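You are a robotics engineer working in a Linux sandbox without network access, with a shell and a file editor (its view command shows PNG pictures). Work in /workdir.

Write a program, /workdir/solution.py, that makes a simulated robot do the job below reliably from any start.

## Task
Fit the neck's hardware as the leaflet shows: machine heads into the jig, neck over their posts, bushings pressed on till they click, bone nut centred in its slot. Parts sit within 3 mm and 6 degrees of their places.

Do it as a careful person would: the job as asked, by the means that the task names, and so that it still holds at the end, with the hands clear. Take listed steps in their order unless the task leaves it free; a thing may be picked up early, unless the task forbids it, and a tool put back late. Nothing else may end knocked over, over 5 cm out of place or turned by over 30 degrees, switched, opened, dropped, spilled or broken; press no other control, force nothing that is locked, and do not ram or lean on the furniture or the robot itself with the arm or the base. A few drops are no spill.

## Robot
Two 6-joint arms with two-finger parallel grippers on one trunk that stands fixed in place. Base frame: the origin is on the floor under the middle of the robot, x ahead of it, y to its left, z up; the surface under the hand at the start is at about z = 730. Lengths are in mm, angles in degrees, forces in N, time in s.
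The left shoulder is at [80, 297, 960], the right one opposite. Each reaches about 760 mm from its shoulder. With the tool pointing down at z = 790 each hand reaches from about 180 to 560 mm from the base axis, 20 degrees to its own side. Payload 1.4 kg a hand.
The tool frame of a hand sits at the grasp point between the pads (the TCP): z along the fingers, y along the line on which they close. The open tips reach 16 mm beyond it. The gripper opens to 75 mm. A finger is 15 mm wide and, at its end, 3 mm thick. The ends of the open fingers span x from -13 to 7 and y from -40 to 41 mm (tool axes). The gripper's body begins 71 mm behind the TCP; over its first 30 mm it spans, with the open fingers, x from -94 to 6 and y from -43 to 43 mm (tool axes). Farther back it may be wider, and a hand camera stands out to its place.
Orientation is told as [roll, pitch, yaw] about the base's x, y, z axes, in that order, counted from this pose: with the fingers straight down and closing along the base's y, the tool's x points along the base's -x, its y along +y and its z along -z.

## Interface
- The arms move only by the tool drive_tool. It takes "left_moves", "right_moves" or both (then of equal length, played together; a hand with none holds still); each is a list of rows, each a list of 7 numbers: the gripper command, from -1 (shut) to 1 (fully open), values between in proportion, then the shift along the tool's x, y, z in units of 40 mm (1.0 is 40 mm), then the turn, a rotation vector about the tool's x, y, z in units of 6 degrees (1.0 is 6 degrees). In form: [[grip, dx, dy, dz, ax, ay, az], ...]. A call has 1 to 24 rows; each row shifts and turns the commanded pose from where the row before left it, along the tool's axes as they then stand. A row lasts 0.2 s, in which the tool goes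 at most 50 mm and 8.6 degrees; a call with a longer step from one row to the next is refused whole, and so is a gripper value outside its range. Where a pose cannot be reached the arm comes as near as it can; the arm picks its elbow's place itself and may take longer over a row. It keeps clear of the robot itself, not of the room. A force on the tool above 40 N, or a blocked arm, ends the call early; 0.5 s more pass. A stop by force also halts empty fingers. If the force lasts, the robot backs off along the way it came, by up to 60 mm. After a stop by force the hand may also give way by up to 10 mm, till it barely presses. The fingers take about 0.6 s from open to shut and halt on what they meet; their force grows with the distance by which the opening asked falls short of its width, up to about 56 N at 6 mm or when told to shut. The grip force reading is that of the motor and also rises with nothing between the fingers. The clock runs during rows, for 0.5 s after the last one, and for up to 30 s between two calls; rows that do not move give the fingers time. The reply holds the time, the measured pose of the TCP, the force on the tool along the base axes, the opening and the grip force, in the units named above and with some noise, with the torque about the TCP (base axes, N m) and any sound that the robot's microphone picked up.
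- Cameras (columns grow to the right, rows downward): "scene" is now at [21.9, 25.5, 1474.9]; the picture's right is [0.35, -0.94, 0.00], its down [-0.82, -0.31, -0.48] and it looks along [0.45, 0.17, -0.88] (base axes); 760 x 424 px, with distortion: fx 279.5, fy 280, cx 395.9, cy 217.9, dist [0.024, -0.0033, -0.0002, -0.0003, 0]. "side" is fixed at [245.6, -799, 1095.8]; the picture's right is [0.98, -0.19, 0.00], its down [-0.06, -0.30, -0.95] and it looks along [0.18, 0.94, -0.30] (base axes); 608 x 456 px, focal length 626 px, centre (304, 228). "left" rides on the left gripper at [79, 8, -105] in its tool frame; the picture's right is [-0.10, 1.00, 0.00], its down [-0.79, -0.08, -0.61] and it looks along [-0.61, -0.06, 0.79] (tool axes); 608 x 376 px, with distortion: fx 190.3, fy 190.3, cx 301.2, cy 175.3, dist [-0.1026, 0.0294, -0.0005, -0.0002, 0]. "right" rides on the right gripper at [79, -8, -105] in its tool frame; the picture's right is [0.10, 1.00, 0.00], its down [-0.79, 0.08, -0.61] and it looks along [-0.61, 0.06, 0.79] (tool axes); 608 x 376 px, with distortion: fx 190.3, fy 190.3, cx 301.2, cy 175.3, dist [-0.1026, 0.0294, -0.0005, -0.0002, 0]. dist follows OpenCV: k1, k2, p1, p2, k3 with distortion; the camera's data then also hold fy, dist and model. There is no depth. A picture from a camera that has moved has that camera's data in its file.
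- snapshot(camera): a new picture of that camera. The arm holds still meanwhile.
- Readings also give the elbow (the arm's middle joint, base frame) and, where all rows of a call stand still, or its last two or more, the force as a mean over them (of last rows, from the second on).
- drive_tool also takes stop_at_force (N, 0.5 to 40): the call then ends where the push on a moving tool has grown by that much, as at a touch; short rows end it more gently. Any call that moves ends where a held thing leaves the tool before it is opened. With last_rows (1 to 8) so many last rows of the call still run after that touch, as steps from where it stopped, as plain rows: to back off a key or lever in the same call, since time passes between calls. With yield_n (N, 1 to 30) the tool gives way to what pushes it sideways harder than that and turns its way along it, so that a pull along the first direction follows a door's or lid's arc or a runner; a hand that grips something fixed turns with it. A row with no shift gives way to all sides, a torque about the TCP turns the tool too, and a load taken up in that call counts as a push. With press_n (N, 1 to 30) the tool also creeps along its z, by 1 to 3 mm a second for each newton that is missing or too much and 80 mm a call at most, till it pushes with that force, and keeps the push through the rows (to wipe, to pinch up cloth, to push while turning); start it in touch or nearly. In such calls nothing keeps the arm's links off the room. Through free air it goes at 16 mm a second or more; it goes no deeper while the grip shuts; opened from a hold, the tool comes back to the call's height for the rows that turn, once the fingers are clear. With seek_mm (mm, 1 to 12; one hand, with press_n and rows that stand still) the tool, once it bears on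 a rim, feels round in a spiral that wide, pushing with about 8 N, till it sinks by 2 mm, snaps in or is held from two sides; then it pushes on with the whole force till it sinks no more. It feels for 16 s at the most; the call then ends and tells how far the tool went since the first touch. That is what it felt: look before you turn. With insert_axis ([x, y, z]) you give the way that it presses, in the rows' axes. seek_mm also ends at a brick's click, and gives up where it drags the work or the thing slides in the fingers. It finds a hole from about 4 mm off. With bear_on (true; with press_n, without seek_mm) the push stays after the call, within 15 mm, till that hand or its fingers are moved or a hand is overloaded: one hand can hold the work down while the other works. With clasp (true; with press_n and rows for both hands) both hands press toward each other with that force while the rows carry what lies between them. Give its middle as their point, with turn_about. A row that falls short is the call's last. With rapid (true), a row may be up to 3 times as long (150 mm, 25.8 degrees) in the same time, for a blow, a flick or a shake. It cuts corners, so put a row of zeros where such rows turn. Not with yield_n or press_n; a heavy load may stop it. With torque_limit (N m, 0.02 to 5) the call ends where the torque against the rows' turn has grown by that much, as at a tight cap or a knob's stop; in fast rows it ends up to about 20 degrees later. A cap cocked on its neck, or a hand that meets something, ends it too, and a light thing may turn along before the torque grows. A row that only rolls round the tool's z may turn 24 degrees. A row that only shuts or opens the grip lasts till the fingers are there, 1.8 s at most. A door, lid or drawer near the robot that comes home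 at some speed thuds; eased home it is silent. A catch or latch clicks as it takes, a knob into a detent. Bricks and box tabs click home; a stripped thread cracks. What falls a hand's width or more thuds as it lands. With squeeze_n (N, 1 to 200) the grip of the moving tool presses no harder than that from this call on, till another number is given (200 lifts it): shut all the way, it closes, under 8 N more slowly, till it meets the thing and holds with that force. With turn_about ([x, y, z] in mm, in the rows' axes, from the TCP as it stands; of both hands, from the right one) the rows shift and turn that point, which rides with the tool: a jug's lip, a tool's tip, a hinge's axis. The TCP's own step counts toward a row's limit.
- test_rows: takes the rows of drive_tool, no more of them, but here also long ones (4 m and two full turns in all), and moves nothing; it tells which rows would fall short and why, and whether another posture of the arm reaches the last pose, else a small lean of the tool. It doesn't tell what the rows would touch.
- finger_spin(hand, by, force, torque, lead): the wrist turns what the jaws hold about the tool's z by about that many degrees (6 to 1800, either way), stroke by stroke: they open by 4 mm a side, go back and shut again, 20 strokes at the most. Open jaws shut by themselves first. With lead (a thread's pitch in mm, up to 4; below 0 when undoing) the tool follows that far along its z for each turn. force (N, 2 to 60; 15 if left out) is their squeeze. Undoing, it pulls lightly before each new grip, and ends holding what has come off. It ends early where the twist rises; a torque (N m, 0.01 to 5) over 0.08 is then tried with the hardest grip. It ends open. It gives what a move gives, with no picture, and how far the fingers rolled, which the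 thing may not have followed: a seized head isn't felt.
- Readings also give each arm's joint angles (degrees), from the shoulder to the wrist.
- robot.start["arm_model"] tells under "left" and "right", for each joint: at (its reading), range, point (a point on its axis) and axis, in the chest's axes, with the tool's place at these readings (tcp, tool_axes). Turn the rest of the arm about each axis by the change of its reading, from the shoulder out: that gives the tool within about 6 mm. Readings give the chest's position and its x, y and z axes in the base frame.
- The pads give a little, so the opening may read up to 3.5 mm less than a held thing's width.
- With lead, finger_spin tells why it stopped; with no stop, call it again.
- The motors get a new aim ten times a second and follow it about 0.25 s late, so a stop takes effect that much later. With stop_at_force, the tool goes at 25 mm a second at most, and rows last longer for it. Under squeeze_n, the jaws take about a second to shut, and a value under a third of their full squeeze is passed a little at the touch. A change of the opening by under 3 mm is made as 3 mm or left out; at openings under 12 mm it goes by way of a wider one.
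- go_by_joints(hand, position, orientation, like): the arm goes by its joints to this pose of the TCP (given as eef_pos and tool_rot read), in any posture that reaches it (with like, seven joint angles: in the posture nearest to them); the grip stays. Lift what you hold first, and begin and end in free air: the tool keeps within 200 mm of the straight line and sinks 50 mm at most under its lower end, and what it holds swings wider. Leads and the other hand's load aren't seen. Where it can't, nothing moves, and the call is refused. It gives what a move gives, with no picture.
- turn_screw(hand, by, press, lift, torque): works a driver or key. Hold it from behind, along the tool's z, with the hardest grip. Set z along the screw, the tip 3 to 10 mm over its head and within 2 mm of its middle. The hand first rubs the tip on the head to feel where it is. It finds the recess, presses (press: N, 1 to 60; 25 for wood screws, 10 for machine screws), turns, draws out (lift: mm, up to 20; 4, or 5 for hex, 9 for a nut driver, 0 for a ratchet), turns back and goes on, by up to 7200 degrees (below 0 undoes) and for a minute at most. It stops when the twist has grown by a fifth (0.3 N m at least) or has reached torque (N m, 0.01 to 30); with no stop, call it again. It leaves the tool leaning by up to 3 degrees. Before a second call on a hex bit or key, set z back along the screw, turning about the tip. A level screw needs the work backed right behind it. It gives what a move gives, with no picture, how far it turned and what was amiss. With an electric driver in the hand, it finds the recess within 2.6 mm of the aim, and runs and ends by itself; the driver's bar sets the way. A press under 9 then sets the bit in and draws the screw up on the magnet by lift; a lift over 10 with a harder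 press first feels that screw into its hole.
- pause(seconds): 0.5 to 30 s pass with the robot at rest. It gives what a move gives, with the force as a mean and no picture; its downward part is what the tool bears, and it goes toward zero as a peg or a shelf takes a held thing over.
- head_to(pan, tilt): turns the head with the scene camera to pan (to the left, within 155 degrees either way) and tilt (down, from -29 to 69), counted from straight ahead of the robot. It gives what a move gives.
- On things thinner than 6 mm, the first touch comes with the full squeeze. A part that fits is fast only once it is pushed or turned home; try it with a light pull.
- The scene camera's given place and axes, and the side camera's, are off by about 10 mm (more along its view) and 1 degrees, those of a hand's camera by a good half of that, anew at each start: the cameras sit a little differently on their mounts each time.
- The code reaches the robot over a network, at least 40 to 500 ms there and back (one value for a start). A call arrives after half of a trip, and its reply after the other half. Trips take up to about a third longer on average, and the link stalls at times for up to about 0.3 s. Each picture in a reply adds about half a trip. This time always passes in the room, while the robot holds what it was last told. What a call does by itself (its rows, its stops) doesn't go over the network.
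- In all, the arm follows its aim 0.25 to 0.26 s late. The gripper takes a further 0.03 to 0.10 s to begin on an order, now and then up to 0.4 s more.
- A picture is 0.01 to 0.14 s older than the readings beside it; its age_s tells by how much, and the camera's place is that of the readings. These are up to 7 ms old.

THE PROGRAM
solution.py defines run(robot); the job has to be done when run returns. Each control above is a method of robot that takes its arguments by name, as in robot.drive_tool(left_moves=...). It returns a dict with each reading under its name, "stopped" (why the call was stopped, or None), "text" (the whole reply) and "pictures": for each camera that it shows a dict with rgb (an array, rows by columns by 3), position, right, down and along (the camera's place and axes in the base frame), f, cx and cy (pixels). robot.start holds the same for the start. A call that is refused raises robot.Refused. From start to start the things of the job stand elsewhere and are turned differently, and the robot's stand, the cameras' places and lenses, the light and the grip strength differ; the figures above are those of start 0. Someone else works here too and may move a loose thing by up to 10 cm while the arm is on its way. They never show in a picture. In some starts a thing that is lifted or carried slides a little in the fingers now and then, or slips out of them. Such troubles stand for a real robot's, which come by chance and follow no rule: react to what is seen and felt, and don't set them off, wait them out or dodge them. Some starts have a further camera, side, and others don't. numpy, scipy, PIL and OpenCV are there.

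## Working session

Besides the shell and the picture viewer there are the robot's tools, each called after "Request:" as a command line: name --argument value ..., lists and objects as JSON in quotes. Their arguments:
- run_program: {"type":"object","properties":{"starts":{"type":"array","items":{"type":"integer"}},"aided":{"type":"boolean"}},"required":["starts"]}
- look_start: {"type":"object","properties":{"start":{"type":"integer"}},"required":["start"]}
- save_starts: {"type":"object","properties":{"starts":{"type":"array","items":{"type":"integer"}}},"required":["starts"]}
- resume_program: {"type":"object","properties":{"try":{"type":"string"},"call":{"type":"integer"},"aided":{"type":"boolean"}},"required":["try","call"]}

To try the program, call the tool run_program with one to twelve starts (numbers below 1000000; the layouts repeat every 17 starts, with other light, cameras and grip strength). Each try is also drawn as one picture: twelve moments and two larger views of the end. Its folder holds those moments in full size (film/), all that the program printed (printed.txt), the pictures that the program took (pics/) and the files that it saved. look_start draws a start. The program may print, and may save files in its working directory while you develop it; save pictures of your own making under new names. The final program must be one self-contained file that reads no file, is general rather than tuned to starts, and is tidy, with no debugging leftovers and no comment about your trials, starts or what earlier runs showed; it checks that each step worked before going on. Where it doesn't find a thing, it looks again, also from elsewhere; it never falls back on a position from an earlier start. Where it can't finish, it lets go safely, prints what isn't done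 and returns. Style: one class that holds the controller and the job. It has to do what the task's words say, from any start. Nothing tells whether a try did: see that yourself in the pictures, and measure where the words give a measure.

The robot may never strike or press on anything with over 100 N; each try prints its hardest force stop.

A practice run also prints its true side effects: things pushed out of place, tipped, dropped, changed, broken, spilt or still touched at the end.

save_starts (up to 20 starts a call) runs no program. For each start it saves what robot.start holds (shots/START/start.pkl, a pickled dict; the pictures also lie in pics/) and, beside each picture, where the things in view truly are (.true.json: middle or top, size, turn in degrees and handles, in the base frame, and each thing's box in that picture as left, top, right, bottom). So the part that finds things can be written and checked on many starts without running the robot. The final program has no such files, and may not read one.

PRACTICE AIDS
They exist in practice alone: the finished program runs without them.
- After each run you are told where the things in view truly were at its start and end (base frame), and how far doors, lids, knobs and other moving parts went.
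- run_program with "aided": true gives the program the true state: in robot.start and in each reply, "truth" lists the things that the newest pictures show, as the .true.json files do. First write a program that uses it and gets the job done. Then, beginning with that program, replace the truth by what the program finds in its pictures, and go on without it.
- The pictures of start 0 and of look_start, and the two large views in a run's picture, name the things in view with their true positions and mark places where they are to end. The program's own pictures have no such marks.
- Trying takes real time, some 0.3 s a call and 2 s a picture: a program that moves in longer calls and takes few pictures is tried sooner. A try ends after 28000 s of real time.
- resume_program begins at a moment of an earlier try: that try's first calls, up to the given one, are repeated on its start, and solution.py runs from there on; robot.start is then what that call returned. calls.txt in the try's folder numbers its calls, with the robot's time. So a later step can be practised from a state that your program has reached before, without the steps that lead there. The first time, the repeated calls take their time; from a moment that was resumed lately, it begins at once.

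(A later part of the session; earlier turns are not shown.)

```bash
cd /workdir && ls && wc -l src/*.py && cat src/a_geom.py src/c_kinds.py
```

```text
base.py
core.py
crop.py
dev
dump.py
fing.py
finger.pkl
fit1.py
fit2.py
g.pkl
geo.py
hv.pkl
kin.py
mk.py
mk.sh
mont.py
old
ortho.py
pics
plot.py
poses.pkl
poses2.pkl
rep.py
runs
shots
solution.py
src
src_old
start0
t.py
t2.py
tab.py
v
vis.py
  102 src/a_geom.py
  200 src/b_shapes.py
  173 src/c_image.py
   49 src/c_kinds.py
  252 src/d_state.py
  245 src/e_motion.py
  135 src/f_find.py
   98 src/g_plan.py
  211 src/h_job.py
 1465 total
"""Fits the hardware of a guitar neck: machine heads, neck, bushings and nut.

Every thing is a set of convex solids whose edges are matched to the pictures. One Kalman filter
holds the places of all things together with the errors of the arms and cameras. The arms are
commanded joint by joint, with their friction and softness allowed for.
Lengths are in mm and forces in N; poses are 4 x 4 matrices, or arrays of them.
"""
from types import SimpleNamespace

import cv2
import numpy as np
from scipy.spatial import ConvexHull
from scipy.spatial.transform import Rotation

DEG = np.pi / 180
ALONG, UP = np.eye(3)[1:]
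SKEW = np.cross(np.eye(3)[:, None], np.eye(3)).transpose(0, 2, 1)


# ------------------------------------------------------------------ rigid motions

def turn(vector):
    """Rotation matrix of a rotation vector."""
    angle = np.linalg.norm(vector, axis=-1)[..., None, None] + 1e-12
    k = np.einsum("...i,ijk->...jk", vector, SKEW) / angle
    return np.eye(3) + np.sin(angle) * k + (1 - np.cos(angle)) * k @ k


def about(axis, degrees):
    return turn(np.multiply.outer(np.multiply(degrees, DEG), axis))


def pose(at=(0, 0, 0), axes=np.eye(3)):
    out = np.zeros(np.broadcast_shapes(np.shape(at)[:-1], axes.shape[:-2]) + (4, 4))
    out[..., :3, :3], out[..., :3, 3], out[..., 3, 3] = axes, at, 1
    return out


def flat(x=0.0, y=0.0, z=0.0, yaw=0.0):
    """An upright pose; yaw in degrees."""
    return pose((x, y, z), about(UP, yaw))


def invert(t):
    return np.linalg.inv(t)


def carry(t, points):
    shift = t[..., :3, 3] if np.ndim(points) == 1 else t[..., None, :3, 3]
    return np.asarray(points, float) @ t[..., :3, :3].swapaxes(-1, -2) + shift


def twist(six):
    """Pose of a shift followed by a rotation vector."""
    return pose(six[..., :3], turn(six[..., 3:]))


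def untwist(t):
    vector = Rotation.from_matrix(t[..., :3, :3].reshape(-1, 3, 3)).as_rotvec()
    return np.concatenate([t[..., :3, 3], vector.reshape(t.shape[:-2] + (3,))], -1)


def gap(goal, now):
    """Shift and rotation vector from one pose to another, along their common parent's axes."""
    return untwist(pose(goal[..., :3, 3] - now[..., :3, 3],
                        goal[..., :3, :3] @ now[..., :3, :3].swapaxes(-1, -2)))


def adjoint(t):
    """Turns a small twist of a frame into the same motion told in the frame's parent."""
    out = np.kron(np.eye(2), t[:3, :3])
    out[:3, 3:] = np.tensordot(t[:3, 3], SKEW, 1) @ t[:3, :3]
    return out


def yaw_of(t):
    return np.arctan2(t[..., 1, 0], t[..., 0, 0]) / DEG


def lean_of(t):
    return np.arccos(np.clip(t[..., 2, 2], -1, 1)) / DEG


def wrap(degrees):
    return (degrees + 180) % 360 - 180


def spread(shift, angle):
    """Six standard deviations from mm and degrees, each one number or three."""
    return np.r_[np.ones(3) * shift, np.ones(3) * angle * DEG]


def attitude(yaw, tilt):
    """Tool axes with a level closing line: fingers tilted away from the camera, then turned."""
    return about(UP, yaw) @ about(-ALONG, tilt) @ np.diag([-1.0, 1.0, -1.0])


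def holding(point, pad, axes):
    """Tool poses with these axes that bring the point `pad` of the tool to a point."""
    return pose(point - axes @ pad, axes)


# ------------------------------------------------------------------ how each kind of part is handled

YAWS, TILTS = np.arange(24) * 15.0, np.arange(-10, 41, 5.0)
LEVEL_GRIPS = attitude(YAWS[:, None], TILTS)
FINGER_CORNER = np.array([FINGER_FRONT, 0, FINGER_TIP])


def kind(name, forms, hold, pad, axes=LEVEL_GRIPS, awkward=((TILTS - 12) / 14) ** 2, yaws=YAWS,
         turns=(0,), weight=0.0, looks=1, **more):
    """hold, pad: the points of the part and of the tool that meet in a grip. axes, awkward: the grips'
    attitudes by yaw and tilt, and their cost. yaws: of grips that hold. turns: that change nothing.
    opening, width: of the fingers before and in a grip. entry: the height over its seat at which it
    must be in line to within `aim`; home: the height under which it is in. level: of its showing top."""
    return SimpleNamespace(name=name, forms=forms, pad=np.array(pad, float), weight=weight, looks=looks,
                           grips=holding(np.array(hold, float), pad, axes), turns=np.isin(YAWS, turns),
                           awkward=np.where(np.isin(YAWS, yaws)[:, None], awkward, np.inf), **more)


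TREBLE, BASS = head_shape(5.0), head_shape(-5.0)
HEAD = kind("machine head", [TREBLE, BASS], (0, 0, 28), (0, 0, 8), opening=32, width=(3, 8),
            entry=6.0, aim=0.5, home=1.5, depth=2.5, tint=PALE, likeness=0.5, level=10.0, yaw_range=360)
BUSHING = kind("bushing", [bushing_shape()], (0, 0, 8.5), (1.5, 0, 11.5), turns=YAWS, looks=3, opening=28,
               width=(11.5, 16), entry=18.0, aim=0.3, home=13.0, depth=2.0, tint=YELLOW, likeness=0.65, level=10.0, yaw_range=1)
NUT = kind("nut", [nut_shape()], (0, 0, 5.3), FINGER_CORNER, yaws=(0, 180), looks=3, opening=22,
           width=(2.5, 6), entry=4.0, aim=0.3, home=2.6, depth=1.3, tint=PALE, likeness=0.6, level=10.0, yaw_range=180)
NECK_LEANS, NECK_TILTS = (grid.ravel() for grid in np.meshgrid(np.arange(0, 26, 5.0), (0, 8, 16)))
NECK = kind("neck", [neck_shape()], (0, 246, 16), (0, 0, 2), yaws=(270,), weight=5.0, looks=3, opening=75,
            axes=about(-ALONG, NECK_LEANS) @ attitude(YAWS[:, None], NECK_TILTS),
            awkward=(NECK_LEANS / 14) ** 2 + (NECK_TILTS / 20) ** 2,
            width=(40, 52), entry=26.0, aim=0.6, home=4.0, depth=3.0)

HEAD_SEATS = [(form, flat(side * POST_ROW, y, POCKET_FLOOR, 90 - 90 * side))
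              for form, side in ((TREBLE, -1), (BASS, 1)) for y in (POST_PITCH, 0, -POST_PITCH)]
NECK_SEAT = flat(z=POCKET_FLOOR + HOUSING_HEIGHT)
BUSHING_SEAT = flat(z=HOUSING_HEIGHT + STOCK_THICKNESS - 7)
NUT_SEAT = flat(*NUT_SLOT)
SEATED = {HEAD.name: spread((0.7, 0.7, 0.15), (0.3, 0.3, 2)), NECK.name: spread((0.8, 0.8, 0.3), (0.05, 0.3, 0.2)),
          BUSHING.name: spread((0.2, 0.2, 2), (1, 1, 0)), NUT.name: spread((1, 0.2, 0.5), (1, 0.5, 0.5))}
ASIDES = np.array([(0, 0), (0, 0), (3, 0), (-3, 0), (0, 3), (0, -3), (5, 3), (-5, -3), (3, -5), (-3, 5)])
RELAY_COST = 2.0
PRESS_OPENING, PRESS_FORCES = 9.0, (25, 28, 31, 34, 34)


def cheapest(costs, count=60):
    """Indices of the lowest finite costs, in order."""
    order = np.argsort(costs, axis=None)[:count]
    return zip(*np.unravel_index(order[np.isfinite(costs.ravel()[order])], costs.shape))
```

```bash
cd /workdir && cat src/h_job.py
```

```text
    # ---- carrying parts

    def other(self, hand):
        return self.hands[hand is self.hands[0]]

    def make_way(self, hand):
        if self.other(hand) is not self.watcher:
            self.park(self.other(hand))

    def see(self, hand, part, base=None):
        """Looks for a part with a hand's camera, and with the other's if that one watches."""
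        view = self.look(hand)
        if self.watcher:
            view = self.look(self.watcher)
        if base is not None and base.name == HEAD.name:
            self.track(view, base, play=0.5)
        return view.settled if part is self.neck else self.track(view, part)[0]

    def expect(self, hand, part):
        if not self.see(hand, part):
            part.found = False
            raise RuntimeError("a %s is not where it was" % part.name)

    def check_hold(self, hand, part):
        if not part.kind.width[0] < self.opening(hand) < part.kind.width[1]:
            raise RuntimeError("a %s is not in the fingers as it should be" % part.name)

    def watch_held(self, hand, part, shift, base=None):
        self.check_hold(hand, part)
        self.loosen(part, shift)
        if not self.see(hand, part, base):
            raise RuntimeError("a %s does not show in the fingers" % part.name)

    def pick(self, hand, part, grip):
        sort, form = part.kind, part.form
        self.make_way(hand)
        hand.grip = sort.opening / 37.5 - 1
        self.travel(hand, flat(z=55) @ self.place(part) @ grip)
        self.expect(hand, part)
        for _ in range(4):
            self.move(hand, self.over(hand, self.place(part) @ grip, 18), step=12.0)
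            self.expect(hand, part)
            goal = self.place(part) @ grip
            if part.form is not form or self.solve(hand, goal)[1] > 1:
                raise RuntimeError("a %s has to be taken in another way" % part.name)
            self.trim(hand, goal, sort.pad, 0.7)
            self.lower(hand, goal, sort.pad)
            if gap(goal, self.place(hand))[2] < -sort.depth:
                self.lower(hand, goal, sort.pad)
            if abs(gap(goal, self.place(hand))[2]) < sort.depth:
                break
        self.attach(part, hand)
        part.seat = None
        self.set_fingers(hand, 0)
        self.check_hold(hand, part)
        self.loosen(part, 0.6)
        hand.lead[LOAD] += sort.weight
        hand.lead_cover[LOAD, LOAD] += (0.1 * sort.weight) ** 2
        self.rise(hand, 20)
        self.watch_held(hand, part, 0.2)

    def put(self, hand, part, base, seat):
        """Lowers a held part into a seat, trying a little aside where it does not go in, and lets go."""
        sort = part.kind
        entry = sort.entry if base is not self.board else 0.0

        def goal(height, aside=(0, 0)):
            return self.place(base) @ flat(*aside, height) @ seat @ invert(part.local)

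        self.travel(hand, goal(entry + 25))
        self.watch_held(hand, part, 0.3, base)
        for aside in ASIDES * sort.aim:
            if self.solve(hand, goal(entry))[1] > 1:
                raise RuntimeError("a %s has turned too far in the fingers" % part.name)
            self.move(hand, self.over(hand, goal(entry, aside), 7), step=6.0)
            for _ in range(sort.looks):
                self.watch_held(hand, part, 0.1, base)
                if self.trim(hand, goal(entry, aside), part.local[:3, 3], sort.aim) < 1.2:
                    break
            self.lower(hand, goal(entry - 3, aside), part.local[:3, 3], entry + 2, False)
            self.loosen(self.jig, 0.3)
            if (invert(seat) @ self.between(base, part)[0])[2, 3] < (sort.home if entry else 3):
                return self.release(hand, part, base)
            self.rise(hand, 15)
            self.loosen(part, 0.5)
        raise RuntimeError("a %s does not go into its place" % part.name)

    def release(self, hand, part, base):
        self.attach(part, base)
        self.set_fingers(hand, part.kind.opening)
        hand.lead[LOAD] -= part.kind.weight
        self.rise(hand, 25)

    def carry_on(self, part, base, seat, keep_clear=None):
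        """One carry of a part toward a seat. Tells whether the part sits there now."""
        hand, grip, frame, local = self.plan(part, base, seat, keep_clear)
        self.pick(hand, part, grip)
        if part is self.neck:
            self.watcher = self.other(hand)
            self.look_down_at(self.between(self.board, self.jig)[0] @ [-20, -40, 40, 1] @ np.eye(4, 3), [self.watcher], 150.0)
        self.put(hand, part, frame, local)
        if frame is self.board:
            self.suppose(part, frame, flat(*part.local[:2, 3], 0, yaw_of(part.local)), spread((1.5, 1.5, 0.2), (0.2, 0.2, 3)))
            return False
        if part.kind is not BUSHING:
            self.doubt(part, spread(0.7, 0.2 if part is self.neck else 1.5))
            self.expect(hand, part)
            off = untwist(invert(local) @ part.local)
            if (np.abs(off) > spread(2.5, 1.0 if part is self.neck else 5.0)).any():
                return False
        part.seat = local
        self.suppose(part, frame, local, SEATED[part.name])
        return True

    def recover(self):
        """Lets go of whatever is held, and lifts the hands."""
        self.watcher = None
        for part in self.things:
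            hand = part.parent
            if hand is not None and hand.errors is not None:
                held = self.opening(hand) > 2
                self.release(hand, part, self.board)
                part.found = False

    def fit(self, name, choose, base, seat):
        """Brings a part to a seat, by way of the felt if need be and with new tries after mishaps."""
        for _ in range(8):
            try:
                for part in self.heads + self.bushings + [self.nut]:
                    if not part.found:
                        self.search([part], self.between(self.board, part)[0][:3, 3])
                if self.carry_on(choose(), base, seat):
                    self.watcher = None
                    return
            except RuntimeError as trouble:
                self.trouble = trouble
                self.recover()
        raise RuntimeError("%s is not in place (%s)" % (name, self.trouble))

    # ---- the job

    def survey(self):
        for hand in self.hands:
            self.calibrate_camera(hand, self.view(hand.camera, self.robot.start["pictures"][hand.name]))
        for hand in self.hands:
            self.take_aim(hand)
        self.overview()
        self.search(self.heads + self.bushings + [self.nut])
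        self.stands = [(part.form, part.local) for part in self.bushings + [self.nut]]
        blocks = shape([prism(box(-36, 36, *ends), 0, 10, "cork") for ends in ((-80, 90), (480, 560))])
        self.stands.append((blocks, self.neck.local))

    def fit_heads(self):
        for form, seat in HEAD_SEATS:
            def choose():
                loose = [head for head in self.heads if head.seat is None]
                return min(loose, key=lambda head: (head.form is not form, abs(wrap(yaw_of(head.local) - yaw_of(seat)))))
            if not any(head.seat is not None and np.allclose(head.seat, seat) for head in self.heads):
                self.fit("a machine head", choose, self.jig, seat)

    def fit_bushings(self):
        for head in sorted(self.heads, key=lambda head: -head.local[0, 3]):
            def choose():
                loose = [bushing for bushing in self.bushings if bushing.seat is None]
                return min(loose, key=lambda bushing: np.linalg.norm(self.between(head, bushing)[0][:3, 3]))
            if not any(bushing.parent is head and bushing.seat is not None for bushing in self.bushings):
                self.fit("a bushing", choose, head, BUSHING_SEAT)

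    def press(self, bushing):
        """Presses a bushing's flange with the corners of both fingers, one on each side of the post."""
        def goal(axes):
            return holding(carry(self.place(bushing), (0, 0, 10)), FINGER_CORNER, axes)

        hand, first = self.easiest(self.hands, goal(LEVEL_GRIPS), np.where(TILTS > 5, (TILTS - 12) / 12, np.inf) ** 2)
        if hand is None:
            raise RuntimeError("a bushing is out of reach")
        axes, clicks = first[:3, :3], self.clicks
        self.make_way(hand)
        hand.grip = PRESS_OPENING / 37.5 - 1
        self.travel(hand, flat(z=35) @ first)
        self.look(hand)
        for force in PRESS_FORCES:
            self.move(hand, self.over(hand, goal(axes), 16), step=12.0)
            self.look(hand)
            self.trim(hand, goal(axes), FINGER_CORNER, 0.6)
            self.lower(hand, goal(axes), FINGER_CORNER, 3.0, False)
            if gap(self.place(hand), goal(axes))[2] < 7.5:
                self.push(hand, FINGER_CORNER, force)
            self.rise(hand, 22)
            self.loosen(self.jig, 0.5)
            bushing.clicked = self.clicks > clicks
            if bushing.clicked:
                return
        raise RuntimeError("a bushing does not click")

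    def work(self):
        if not self.stands:
            self.survey()
        self.fit_heads()
        if self.neck.seat is None:
            self.fit("the neck", lambda: self.neck, self.jig, NECK_SEAT)
            for head in self.heads:
                self.doubt(head, SEATED[HEAD.name])
        self.fit_bushings()
        for bushing in self.bushings:
            if not bushing.clicked:
                self.press(bushing)
        if self.nut.seat is None:
            self.fit("the nut", lambda: self.nut, self.neck, NUT_SEAT)
        for hand in self.hands:
            self.park(hand)
```

```bash
cd /workdir && cat src/e_motion.py src/g_plan.py
```

```text
    # ---- the arms: readings and kinematics

    def pose_read(self, hand):
        axes = Rotation.from_euler("xyz", self.reply[hand.name + "_tool_rot"], degrees=True).as_matrix()
        return pose(self.reply[hand.name + "_eef_pos"], axes @ attitude(0, 0))

    def joints_read(self, hand):
        """The joint readings, refined by the finer reading of the tool's place."""
        q = np.array(self.reply[hand.name + "_joint angles"])[JOINTS] * DEG
        place, jacobian = self.nominal_tool(hand, q)
        weigh = 0.035 * DEG / spread(0.1, 0.1)
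        rows, error = jacobian * weigh[:, None], gap(self.pose_read(hand), place) * weigh
        return q + np.linalg.solve(rows.T @ rows + np.eye(6), rows.T @ error)

    def opening(self, hand):
        return self.reply[hand.name + "_gripper_width"]

    @staticmethod
    def nominal_tool(hand, q):
        """The tool's pose as the robot reads it at these joint angles, and its Jacobian."""
        place, ways, pivots = pose(q[..., :3] * 0), [], []
        for axis, pivot, angle in zip(hand.axes, hand.pivots, np.moveaxis(q - hand.zero, -1, 0)):
            ways.append(place[..., :3, :3] @ axis)
            pivots.append(carry(place, pivot))
            axes = turn(angle[..., None] * axis)
            place = place @ pose(pivot - axes @ pivot, axes)
        place = place @ hand.home
        columns = np.concatenate([np.cross(ways, place[..., :3, 3] - pivots), ways], -1)
        return place, np.moveaxis(columns, 0, -1)

    def true_tool(self, hand, q):
        """The tool's pose with the arm's errors, its Jacobian, and the terms of the joints' errors."""
        levers = self.nominal_tool(hand, q)[1][..., 2, :] / 400
        terms = np.stack([np.ones_like(q), q - EASY_POSTURE, levers], -2)
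        place, jacobian = self.nominal_tool(hand, q + (terms * hand.errors[12:].reshape(3, 6)).sum(-2))
        place = twist(hand.errors[6:12]) @ place
        place = pose(place[..., :3, 3] + hand.errors[:3], turn(hand.errors[3:6]) @ place[..., :3, :3])
        return place, jacobian, terms

    def solve(self, hand, goal, q=None):
        """Joint angles for poses, well inside their limits, and by how much they miss them."""
        if q is None:
            way = goal[..., :3, 3] - hand.pivots[0]
            q = np.zeros(goal.shape[:-2] + (6,)) + EASY_POSTURE
            q[..., 0] = np.arctan2(way[..., 1], way[..., 0])
            q[..., 5] = wrap(q[..., 0] / DEG - yaw_of(goal) + 180) * DEG
        low, high = (hand.limits + np.array([5, -5]) * DEG).T
        low[2] = STRAIGHTEST_ELBOW
        weigh = spread(1, 200 / DEG)
        q = np.clip(q, low, high)
        for _ in range(8):
            place, jacobian, _ = self.true_tool(hand, q)
            error, rows = (gap(goal, place) * weigh)[..., None], jacobian * weigh[:, None]
            miss = np.linalg.norm(error[..., 0], axis=-1)
            if miss.max() < 0.02:
                break
            step, free = np.zeros(q.shape), np.ones(q.shape)
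            for _ in range(2):
                part = rows * free[..., None, :]
                normal = part.swapaxes(-1, -2) @ part + np.eye(6) * (1 + 20 * miss[..., None, None])
                step += np.linalg.solve(normal, part.swapaxes(-1, -2) @ (error - rows @ step[..., None]))[..., 0]
                free = (q + step > low) & (q + step < high)
                step = np.clip(step, low - q, high - q)
            q = q + step / np.maximum(1, np.abs(step).max(-1, keepdims=True) / 0.7)
        return q, miss

    def point_jacobian(self, hand, point):
        """How a point of the tool moves and turns with the joints."""
        place, jacobian, _ = self.true_tool(hand, hand.q)
        return adjoint(pose(-place[:3, :3] @ point)) @ jacobian

    def lead_terms(self, hand, q, way):
        """A joint's command has to lead it by these terms times the unknowns in hand.lead.

        They stand for each joint's offset, an offset of the aim, the load, and each joint's friction."""
        jacobian = self.nominal_tool(hand, q)[1]
        friction = FRICTION + FRICTION_BY_REACH * np.abs(jacobian[2])
        return np.c_[np.eye(6), np.linalg.inv(jacobian)[:, :3], jacobian[2] / STIFFNESS,
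                     np.diag(way * friction)]

    def lead(self, hand, q, way=0.0):
        """The command that leaves the arm at q, after its joints have moved this way."""
        return q + self.lead_terms(hand, q, way) @ hand.lead

    # ---- the arms: moving

    def take(self, reply):
        """Takes in new readings. What is known of an arm's local errors fades as it moves."""
        self.reply = reply
        self.clicks += any(line.startswith("heard") and ("snap" in line or "click" in line)
                           for line in reply["text"].splitlines())
        for hand in self.hands:
            before, hand.q = hand.q, self.joints_read(hand)
            travel = np.linalg.norm((hand.q - before) * [450, 450, 350, 240, 240, 100])
            if travel < 0.5:
                continue
            keep, local = np.exp(-(travel + 3) / 100), slice(hand.slot.start, hand.slot.start + 6)
            hand.errors[:6] *= keep
            self.cover[local] *= keep
            self.cover[:, local] *= keep
            self.cover[local, local] += np.diag(WANDER ** 2 * (1 - keep ** 2))
            hand.lead_cover += np.diag(LEAD_DRIFT ** 2 * travel / 300)

    def rows_to(self, hand, goal, aim, longest=1.0):
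        """Rows of drive_tool from one commanded pose to another."""
        whole = untwist(invert(aim) @ goal)
        count = 1 + int(max(np.linalg.norm(whole[:3]) / 48, np.linalg.norm(whole[3:]) / 8.3 / DEG) / longest)
        rows = []
        for left in range(count, 0, -1):
            step = untwist(invert(aim) @ goal) / left
            aim = aim @ twist(step)
            rows.append([hand.grip] + (step / spread(40, 6)).tolist())
        return rows

    def command(self, hand, path, rapid=False):
        """Plays joint commands, about one a row. Tells whether all of them ran."""
        rows = []
        for goal in self.nominal_tool(hand, np.clip(path, *hand.limits.T))[0]:
            rows += self.rows_to(hand, goal, hand.aim, 3 if rapid else 1)
            hand.aim = goal
        for first in range(0, len(rows), 24):
            self.take(self.robot.drive_tool(rapid=rapid, **{hand.name + "_moves": rows[first:first + 24]}))
            if self.reply["stopped"] or "out of reach" in self.reply["text"]:
                self.take_aim(hand)
                return False
        return True

    def take_aim(self, hand):
        """Sets the commanded pose to the present one, so that it is known again."""
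        hand.aim = self.pose_read(hand)
        try:
            self.take(self.robot.go_by_joints(hand=hand.name, position=self.reply[hand.name + "_eef_pos"],
                                              orientation=self.reply[hand.name + "_tool_rot"]))
        except self.robot.Refused:
            hand.lead_cover[6:9, 6:9] += np.eye(3) * 3.0 ** 2

    def follow(self, hand, path, in_free_air=True):
        """Goes through joint postures and ends at rest. Learns from where the arm ends."""
        commands, way, run, last = [], np.zeros(6), np.zeros(6), hand.q
        for q in path:
            change = np.where(np.abs(q - last) > 0.12 * DEG, q - last, 0)
            run = np.where(change * way < 0, 0, run) + np.abs(change)
            way, last = np.where(change != 0, np.sign(change), way), last + change
            commands.append(self.lead(hand, q, way))
        if not self.command(hand, commands + commands[-1:] * 3 + [self.lead(hand, path[-1])]):
            raise RuntimeError("the %s arm was stopped: %s" % (hand.name, self.reply["stopped"]))
        short, terms = path[-1] - hand.q, self.lead_terms(hand, path[-1], way)
        moved = (run > 0.8 * DEG) & (np.abs(short) < 2.5 * DEG) & in_free_air
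        noise = (np.eye(6) * (0.14 * DEG) ** 2 + terms[:, 6:9] @ terms[:, 6:9].T * 0.7 ** 2)[moved][:, moved]
        link = hand.lead_cover @ terms[moved].T
        gain = link @ np.linalg.inv(terms[moved] @ link + noise)
        hand.lead += gain @ short[moved]
        hand.lead_cover -= gain @ link.T

    def line(self, hand, q, goal, step):
        """Joint postures along a straight way from a posture to a pose, slower at the ends."""
        start, end = self.true_tool(hand, q)[0], self.solve(hand, goal)[0]
        way = gap(self.true_tool(hand, end)[0], start)
        count = 2 + int(max(np.linalg.norm(way[:3]) / step, np.abs(end - q).max() / (0.25 * step * DEG)))
        share = (1 - np.cos(np.arange(1, count + 1) / count * np.pi))[:, None] / 2
        guess = q + (end - q) * share
        axes = (turn(way[3:] * share) @ start[:3, :3] if np.abs(end - q)[5] < 60 * DEG
                else self.true_tool(hand, guess)[0][:, :3, :3])
        return list(self.solve(hand, pose(start[:3, 3] + way[:3] * share, axes), guess)[0][:-1]) + [end]

    def move(self, hand, *goals, step=25.0):
        path = [hand.q]
        for goal in goals:
            path += self.line(hand, path[-1], goal, step)
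        self.follow(hand, path[1:])

    def rise(self, hand, height):
        self.move(hand, flat(z=height) @ self.place(hand), step=6.0)

    def travel(self, hand, goal):
        """Goes to a pose, high enough to pass over everything on the board."""
        stops = [self.place(hand), goal]
        if np.abs(gap(*stops)[[0, 1, 5]] / [30, 30, 0.3]).max() < 1:
            return self.move(hand, goal, step=15.0)
        lacks = [self.place(self.board)[2, 3] + TRAVEL_HEIGHT - stop[2, 3] for stop in stops]
        return self.move(hand, *[flat(z=lack) @ stop for lack, stop in zip(lacks, stops) if lack > 3], goal)

    def park(self, hand):
        goal = pose(hand.pivots[0] * [0, 1.4, 1] + [330, 0, 10], attitude(hand.pivots[0][1] / 15, 0))
        if np.linalg.norm(gap(goal, self.place(hand))[:3]) > 40:
            self.travel(hand, goal)

    def over(self, hand, goal, height):
        """The pose from which the shoulder alone lowers the hand by this much to a goal."""
        q = self.solve(hand, goal)[0]
        q[1] += height / self.true_tool(hand, q)[1][2, 1]
        return self.true_tool(hand, q)[0]

    def steer(self, hand, goal, point):
        """Turns of the shoulder and the wrist that give a point of the tool its place and yaw in a goal."""
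        now, used, change = self.place(hand), [1, 3, 4, 5], np.zeros(6)
        jacobian = self.point_jacobian(hand, point)[[0, 1, 2, 5]]
        error = gap(goal @ pose(point), now @ pose(point))[[0, 1, 2, 5]]
        for _ in range(3):
            change[used] += np.linalg.solve(jacobian[:, used], error)
            error = gap(goal @ pose(point), self.true_tool(hand, hand.q + change)[0] @ pose(point))[[0, 1, 2, 5]]
        return change

    def trim(self, hand, goal, point, tolerance):
        """Nudges the wrist till the shoulder's arc leads a point of the tool to its goal.

        Tells how far off it was at first, in mm."""
        offs = []
        for _ in range(8):
            change = self.steer(hand, goal, point) * [0, 0, 0, 1, 1, 1]
            effect = np.linalg.norm(self.point_jacobian(hand, point)[:2], axis=0)
            off = np.abs(change) * np.maximum(effect, 30)
            offs.append(np.linalg.norm(off))
            if off.max() < tolerance:
                break
            way, before = np.sign(change) * (off > 0.7 * tolerance), hand.q
            side = (way > 0).astype(int), np.arange(6)
            kick = way * (hand.kick[side] + np.minimum(np.abs(change), 2 * DEG) / KICK_YIELD)
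            if not self.command(hand, self.lead(hand, hand.q) + np.outer([1, 0, 0], kick)):
                raise RuntimeError("the %s wrist was stopped" % hand.name)
            short = way * (np.clip(change, -2 * DEG, 2 * DEG) - (hand.q - before))
            share = 0.6 / (1 + np.abs(change) / (0.5 * DEG))
            hand.kick[side] = np.clip(hand.kick[side] + share * short / KICK_YIELD, 0.5 * DEG, 2.5 * DEG)
        return offs[0]

    def lower(self, hand, goal, point, beyond=0.0, in_free_air=True):
        """Lowers a point of the tool to its height in a goal by the shoulder, then straight on down."""
        change = self.steer(hand, goal, point) * [0, 1, 0, 0, 0, 0]
        count = 2 + int(abs(change[1]) / (0.4 * DEG))
        path = [hand.q + change * share for share in np.arange(1, count + 1) / count]
        if beyond:
            path += self.line(hand, path[-1], flat(z=-beyond) @ self.true_tool(hand, path[-1])[0], 4.0)
        self.follow(hand, path, in_free_air)

    def push(self, hand, point, force):
        """Presses straight down with a point of the tool, so briefly that the arm does not count as blocked."""
        strain = -force * self.point_jacobian(hand, point)[2] / STIFFNESS
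        rest = self.lead(hand, hand.q)
        strain += self.lead(hand, hand.q, np.sign(strain) * np.minimum(np.abs(strain) / DEG, 1)) - rest
        self.command(hand, rest + np.outer([0.2, 0.4, 0.6, 1, 1, 0.6, 0.3, 0, 0], strain), rapid=True)

    def set_fingers(self, hand, opening):
        hand.grip = float(np.clip(opening / 37.5 - 1, -1, 1))
        self.take(self.robot.drive_tool(**{hand.name + "_moves": [[hand.grip] + [0.0] * 6] * 3}))

    # ---- planning

    def effort(self, hand, poses):
        """How hard each pose is for an arm; infinite out of its reach."""
        cost = np.full(poses.shape[:-2], np.inf)
        near = np.linalg.norm((poses[..., :3, 3] - hand.pivots[0])[..., :2], axis=-1) < 680
        if near.any():
            q, miss = self.solve(hand, poses[near])
            q = q / DEG
            cost[near] = np.where(miss < 0.5, (np.maximum(65 - q[:, 2], 0) / 13) ** 2 + ((q[:, 4] - 90) / 40) ** 2
                                  + (q[:, 5] / 75) ** 2 + ((q[:, 1] - 30) / 50) ** 2, np.inf)
        return cost

    def in_reach(self, hand, *goals):
        """Asks the robot whether a hand can go to these poses, each of them from above."""
        aim, rows = hand.aim, []
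        for stop in (flat(z=height) @ goal for goal in goals for height in (60, 0, 60)):
            stop = self.nominal_tool(hand, self.solve(hand, stop)[0])[0]
            rows.append([hand.grip] + (untwist(invert(aim) @ stop) / spread(40, 6)).tolist())
            aim = stop
        try:
            return "robot's body" not in self.robot.test_rows(**{hand.name + "_moves": rows})["text"]
        except self.robot.Refused:
            return True

    def easiest(self, hands, poses, awkward):
        """The hand and the one of these poses that go best together, or twice None."""
        for index in cheapest(np.array([self.effort(hand, poses) for hand in hands]) + awkward):
            if self.in_reach(hands[index[0]], poses[index[1:]]):
                return hands[index[0]], poses[index[1:]]
        return None, None

    def clashes(self, part, poses):
        """For each tool pose at a part, whether the open hand would meet another thing."""
        gripper, hit = gripper_shape(part.kind.opening, with_camera=True), np.zeros(len(poses), bool)
        for thing in self.things:
            seen = invert(poses) @ self.place(thing)
            if thing is part or not len(poses):
                continue
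            points = thing.form.points[np.linalg.norm(carry(seen[0], thing.form.points), axis=1) < 170]
            if len(points) and thing is not self.board:
                hit |= (distance(gripper, carry(seen, points[::1 + len(points) // 250])) < 2.5).any(-1)
            if len(points) or thing is self.board:
                hit |= (distance(thing.form, carry(invert(seen), gripper.corners)) < 0.5).any(-1)
        return hit

    def obstacles(self, ignored):
        """What stands on the board, as shapes and poses in its frame."""
        return self.stands + [(thing.form, self.between(self.board, thing)[0]) for thing in self.things
                              if thing is not ignored]

    def free_spots(self, part, keep_clear):
        """Places on the felt to put a part down at, each with the yaws at which it fits there."""
        cell, half = 3.0, np.array(BOARD_HALF) + 45
        x, y = (np.arange(-size, size, cell) for size in half)
        bare = np.abs(heights(self.obstacles(part) + keep_clear, grid_of(x, y))[0]) < 1
        room = cv2.distanceTransform(bare.astype("u1"), cv2.DIST_L2, 5) * cell
        footprints = carry(flat(yaw=YAWS), part.form.corners)[..., :2]
        for row in np.arange(-330, 331, 45.0):
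            spots = grid_of(np.arange(-150, 151, 10.0), np.array([row]))[0]
            cells = ((spots[:, None, None, :2] + footprints + half) / cell + 0.5).astype(int)
            fits = room[cells[..., 1], cells[..., 0]].min(-1) > 14
            best = np.argmax(fits.sum(1) - np.abs(carry(self.place(self.board), spots)[:, 0] - 380) / 15)
            if fits[best].any():
                yield flat(*spots[best]), fits[best]

    def plan(self, part, base, seat, keep_clear=None):
        """The next carry of a part on its way to a seat on a base: hand, grip, and base and pose to end at.

        With shapes to keep clear it only goes to a free place on the felt."""
        sort, hands = part.kind, self.hands[:1] if part is self.neck else self.hands

        def efforts(frame):
            """By the part's turn at this pose, hand, grip's yaw and grip's tilt."""
            plain = np.array([self.effort(hand, frame @ sort.grips) for hand in hands])
            return np.array([np.roll(plain, -k, 1) for k in range(len(YAWS))])

        start = efforts(self.place(part))[0] / 2 + sort.awkward / 3
        able = np.isfinite(start).any(0)
        able[able] = ~self.clashes(part, self.place(part) @ sort.grips[able])
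        start[:, ~able] = np.inf
        final = efforts(self.place(base) @ seat) + sort.awkward
        final[~sort.turns] = np.inf
        targets, costs = [(base, seat)], [start + final + (np.inf if keep_clear else 0)]
        if costs[0].min() > RELAY_COST + 1 and part is not self.neck:
            for spot, fits in self.free_spots(part, keep_clear or []):
                there = efforts(self.place(self.board) @ spot) / 2 + sort.awkward / 3
                onward = np.where(fits, np.minimum((there + final.min(0)).min((1, 2, 3)), 50), np.inf)
                targets.append((self.board, spot))
                costs.append(start + there + onward[:, None, None, None] + RELAY_COST)
        for target, k, h, *g in cheapest(np.array(costs)):
            frame, local = targets[target][0], targets[target][1] @ flat(yaw=YAWS[k])
            grip = sort.grips[tuple(g)]
            end = self.place(frame) @ local @ grip
            if not (target and self.clashes(part, end[None])[0]) and self.in_reach(hands[h], self.place(part) @ grip, end):
                return hands[h], grip, frame, local
        raise RuntimeError("no way to carry a %s" % part.name)
```

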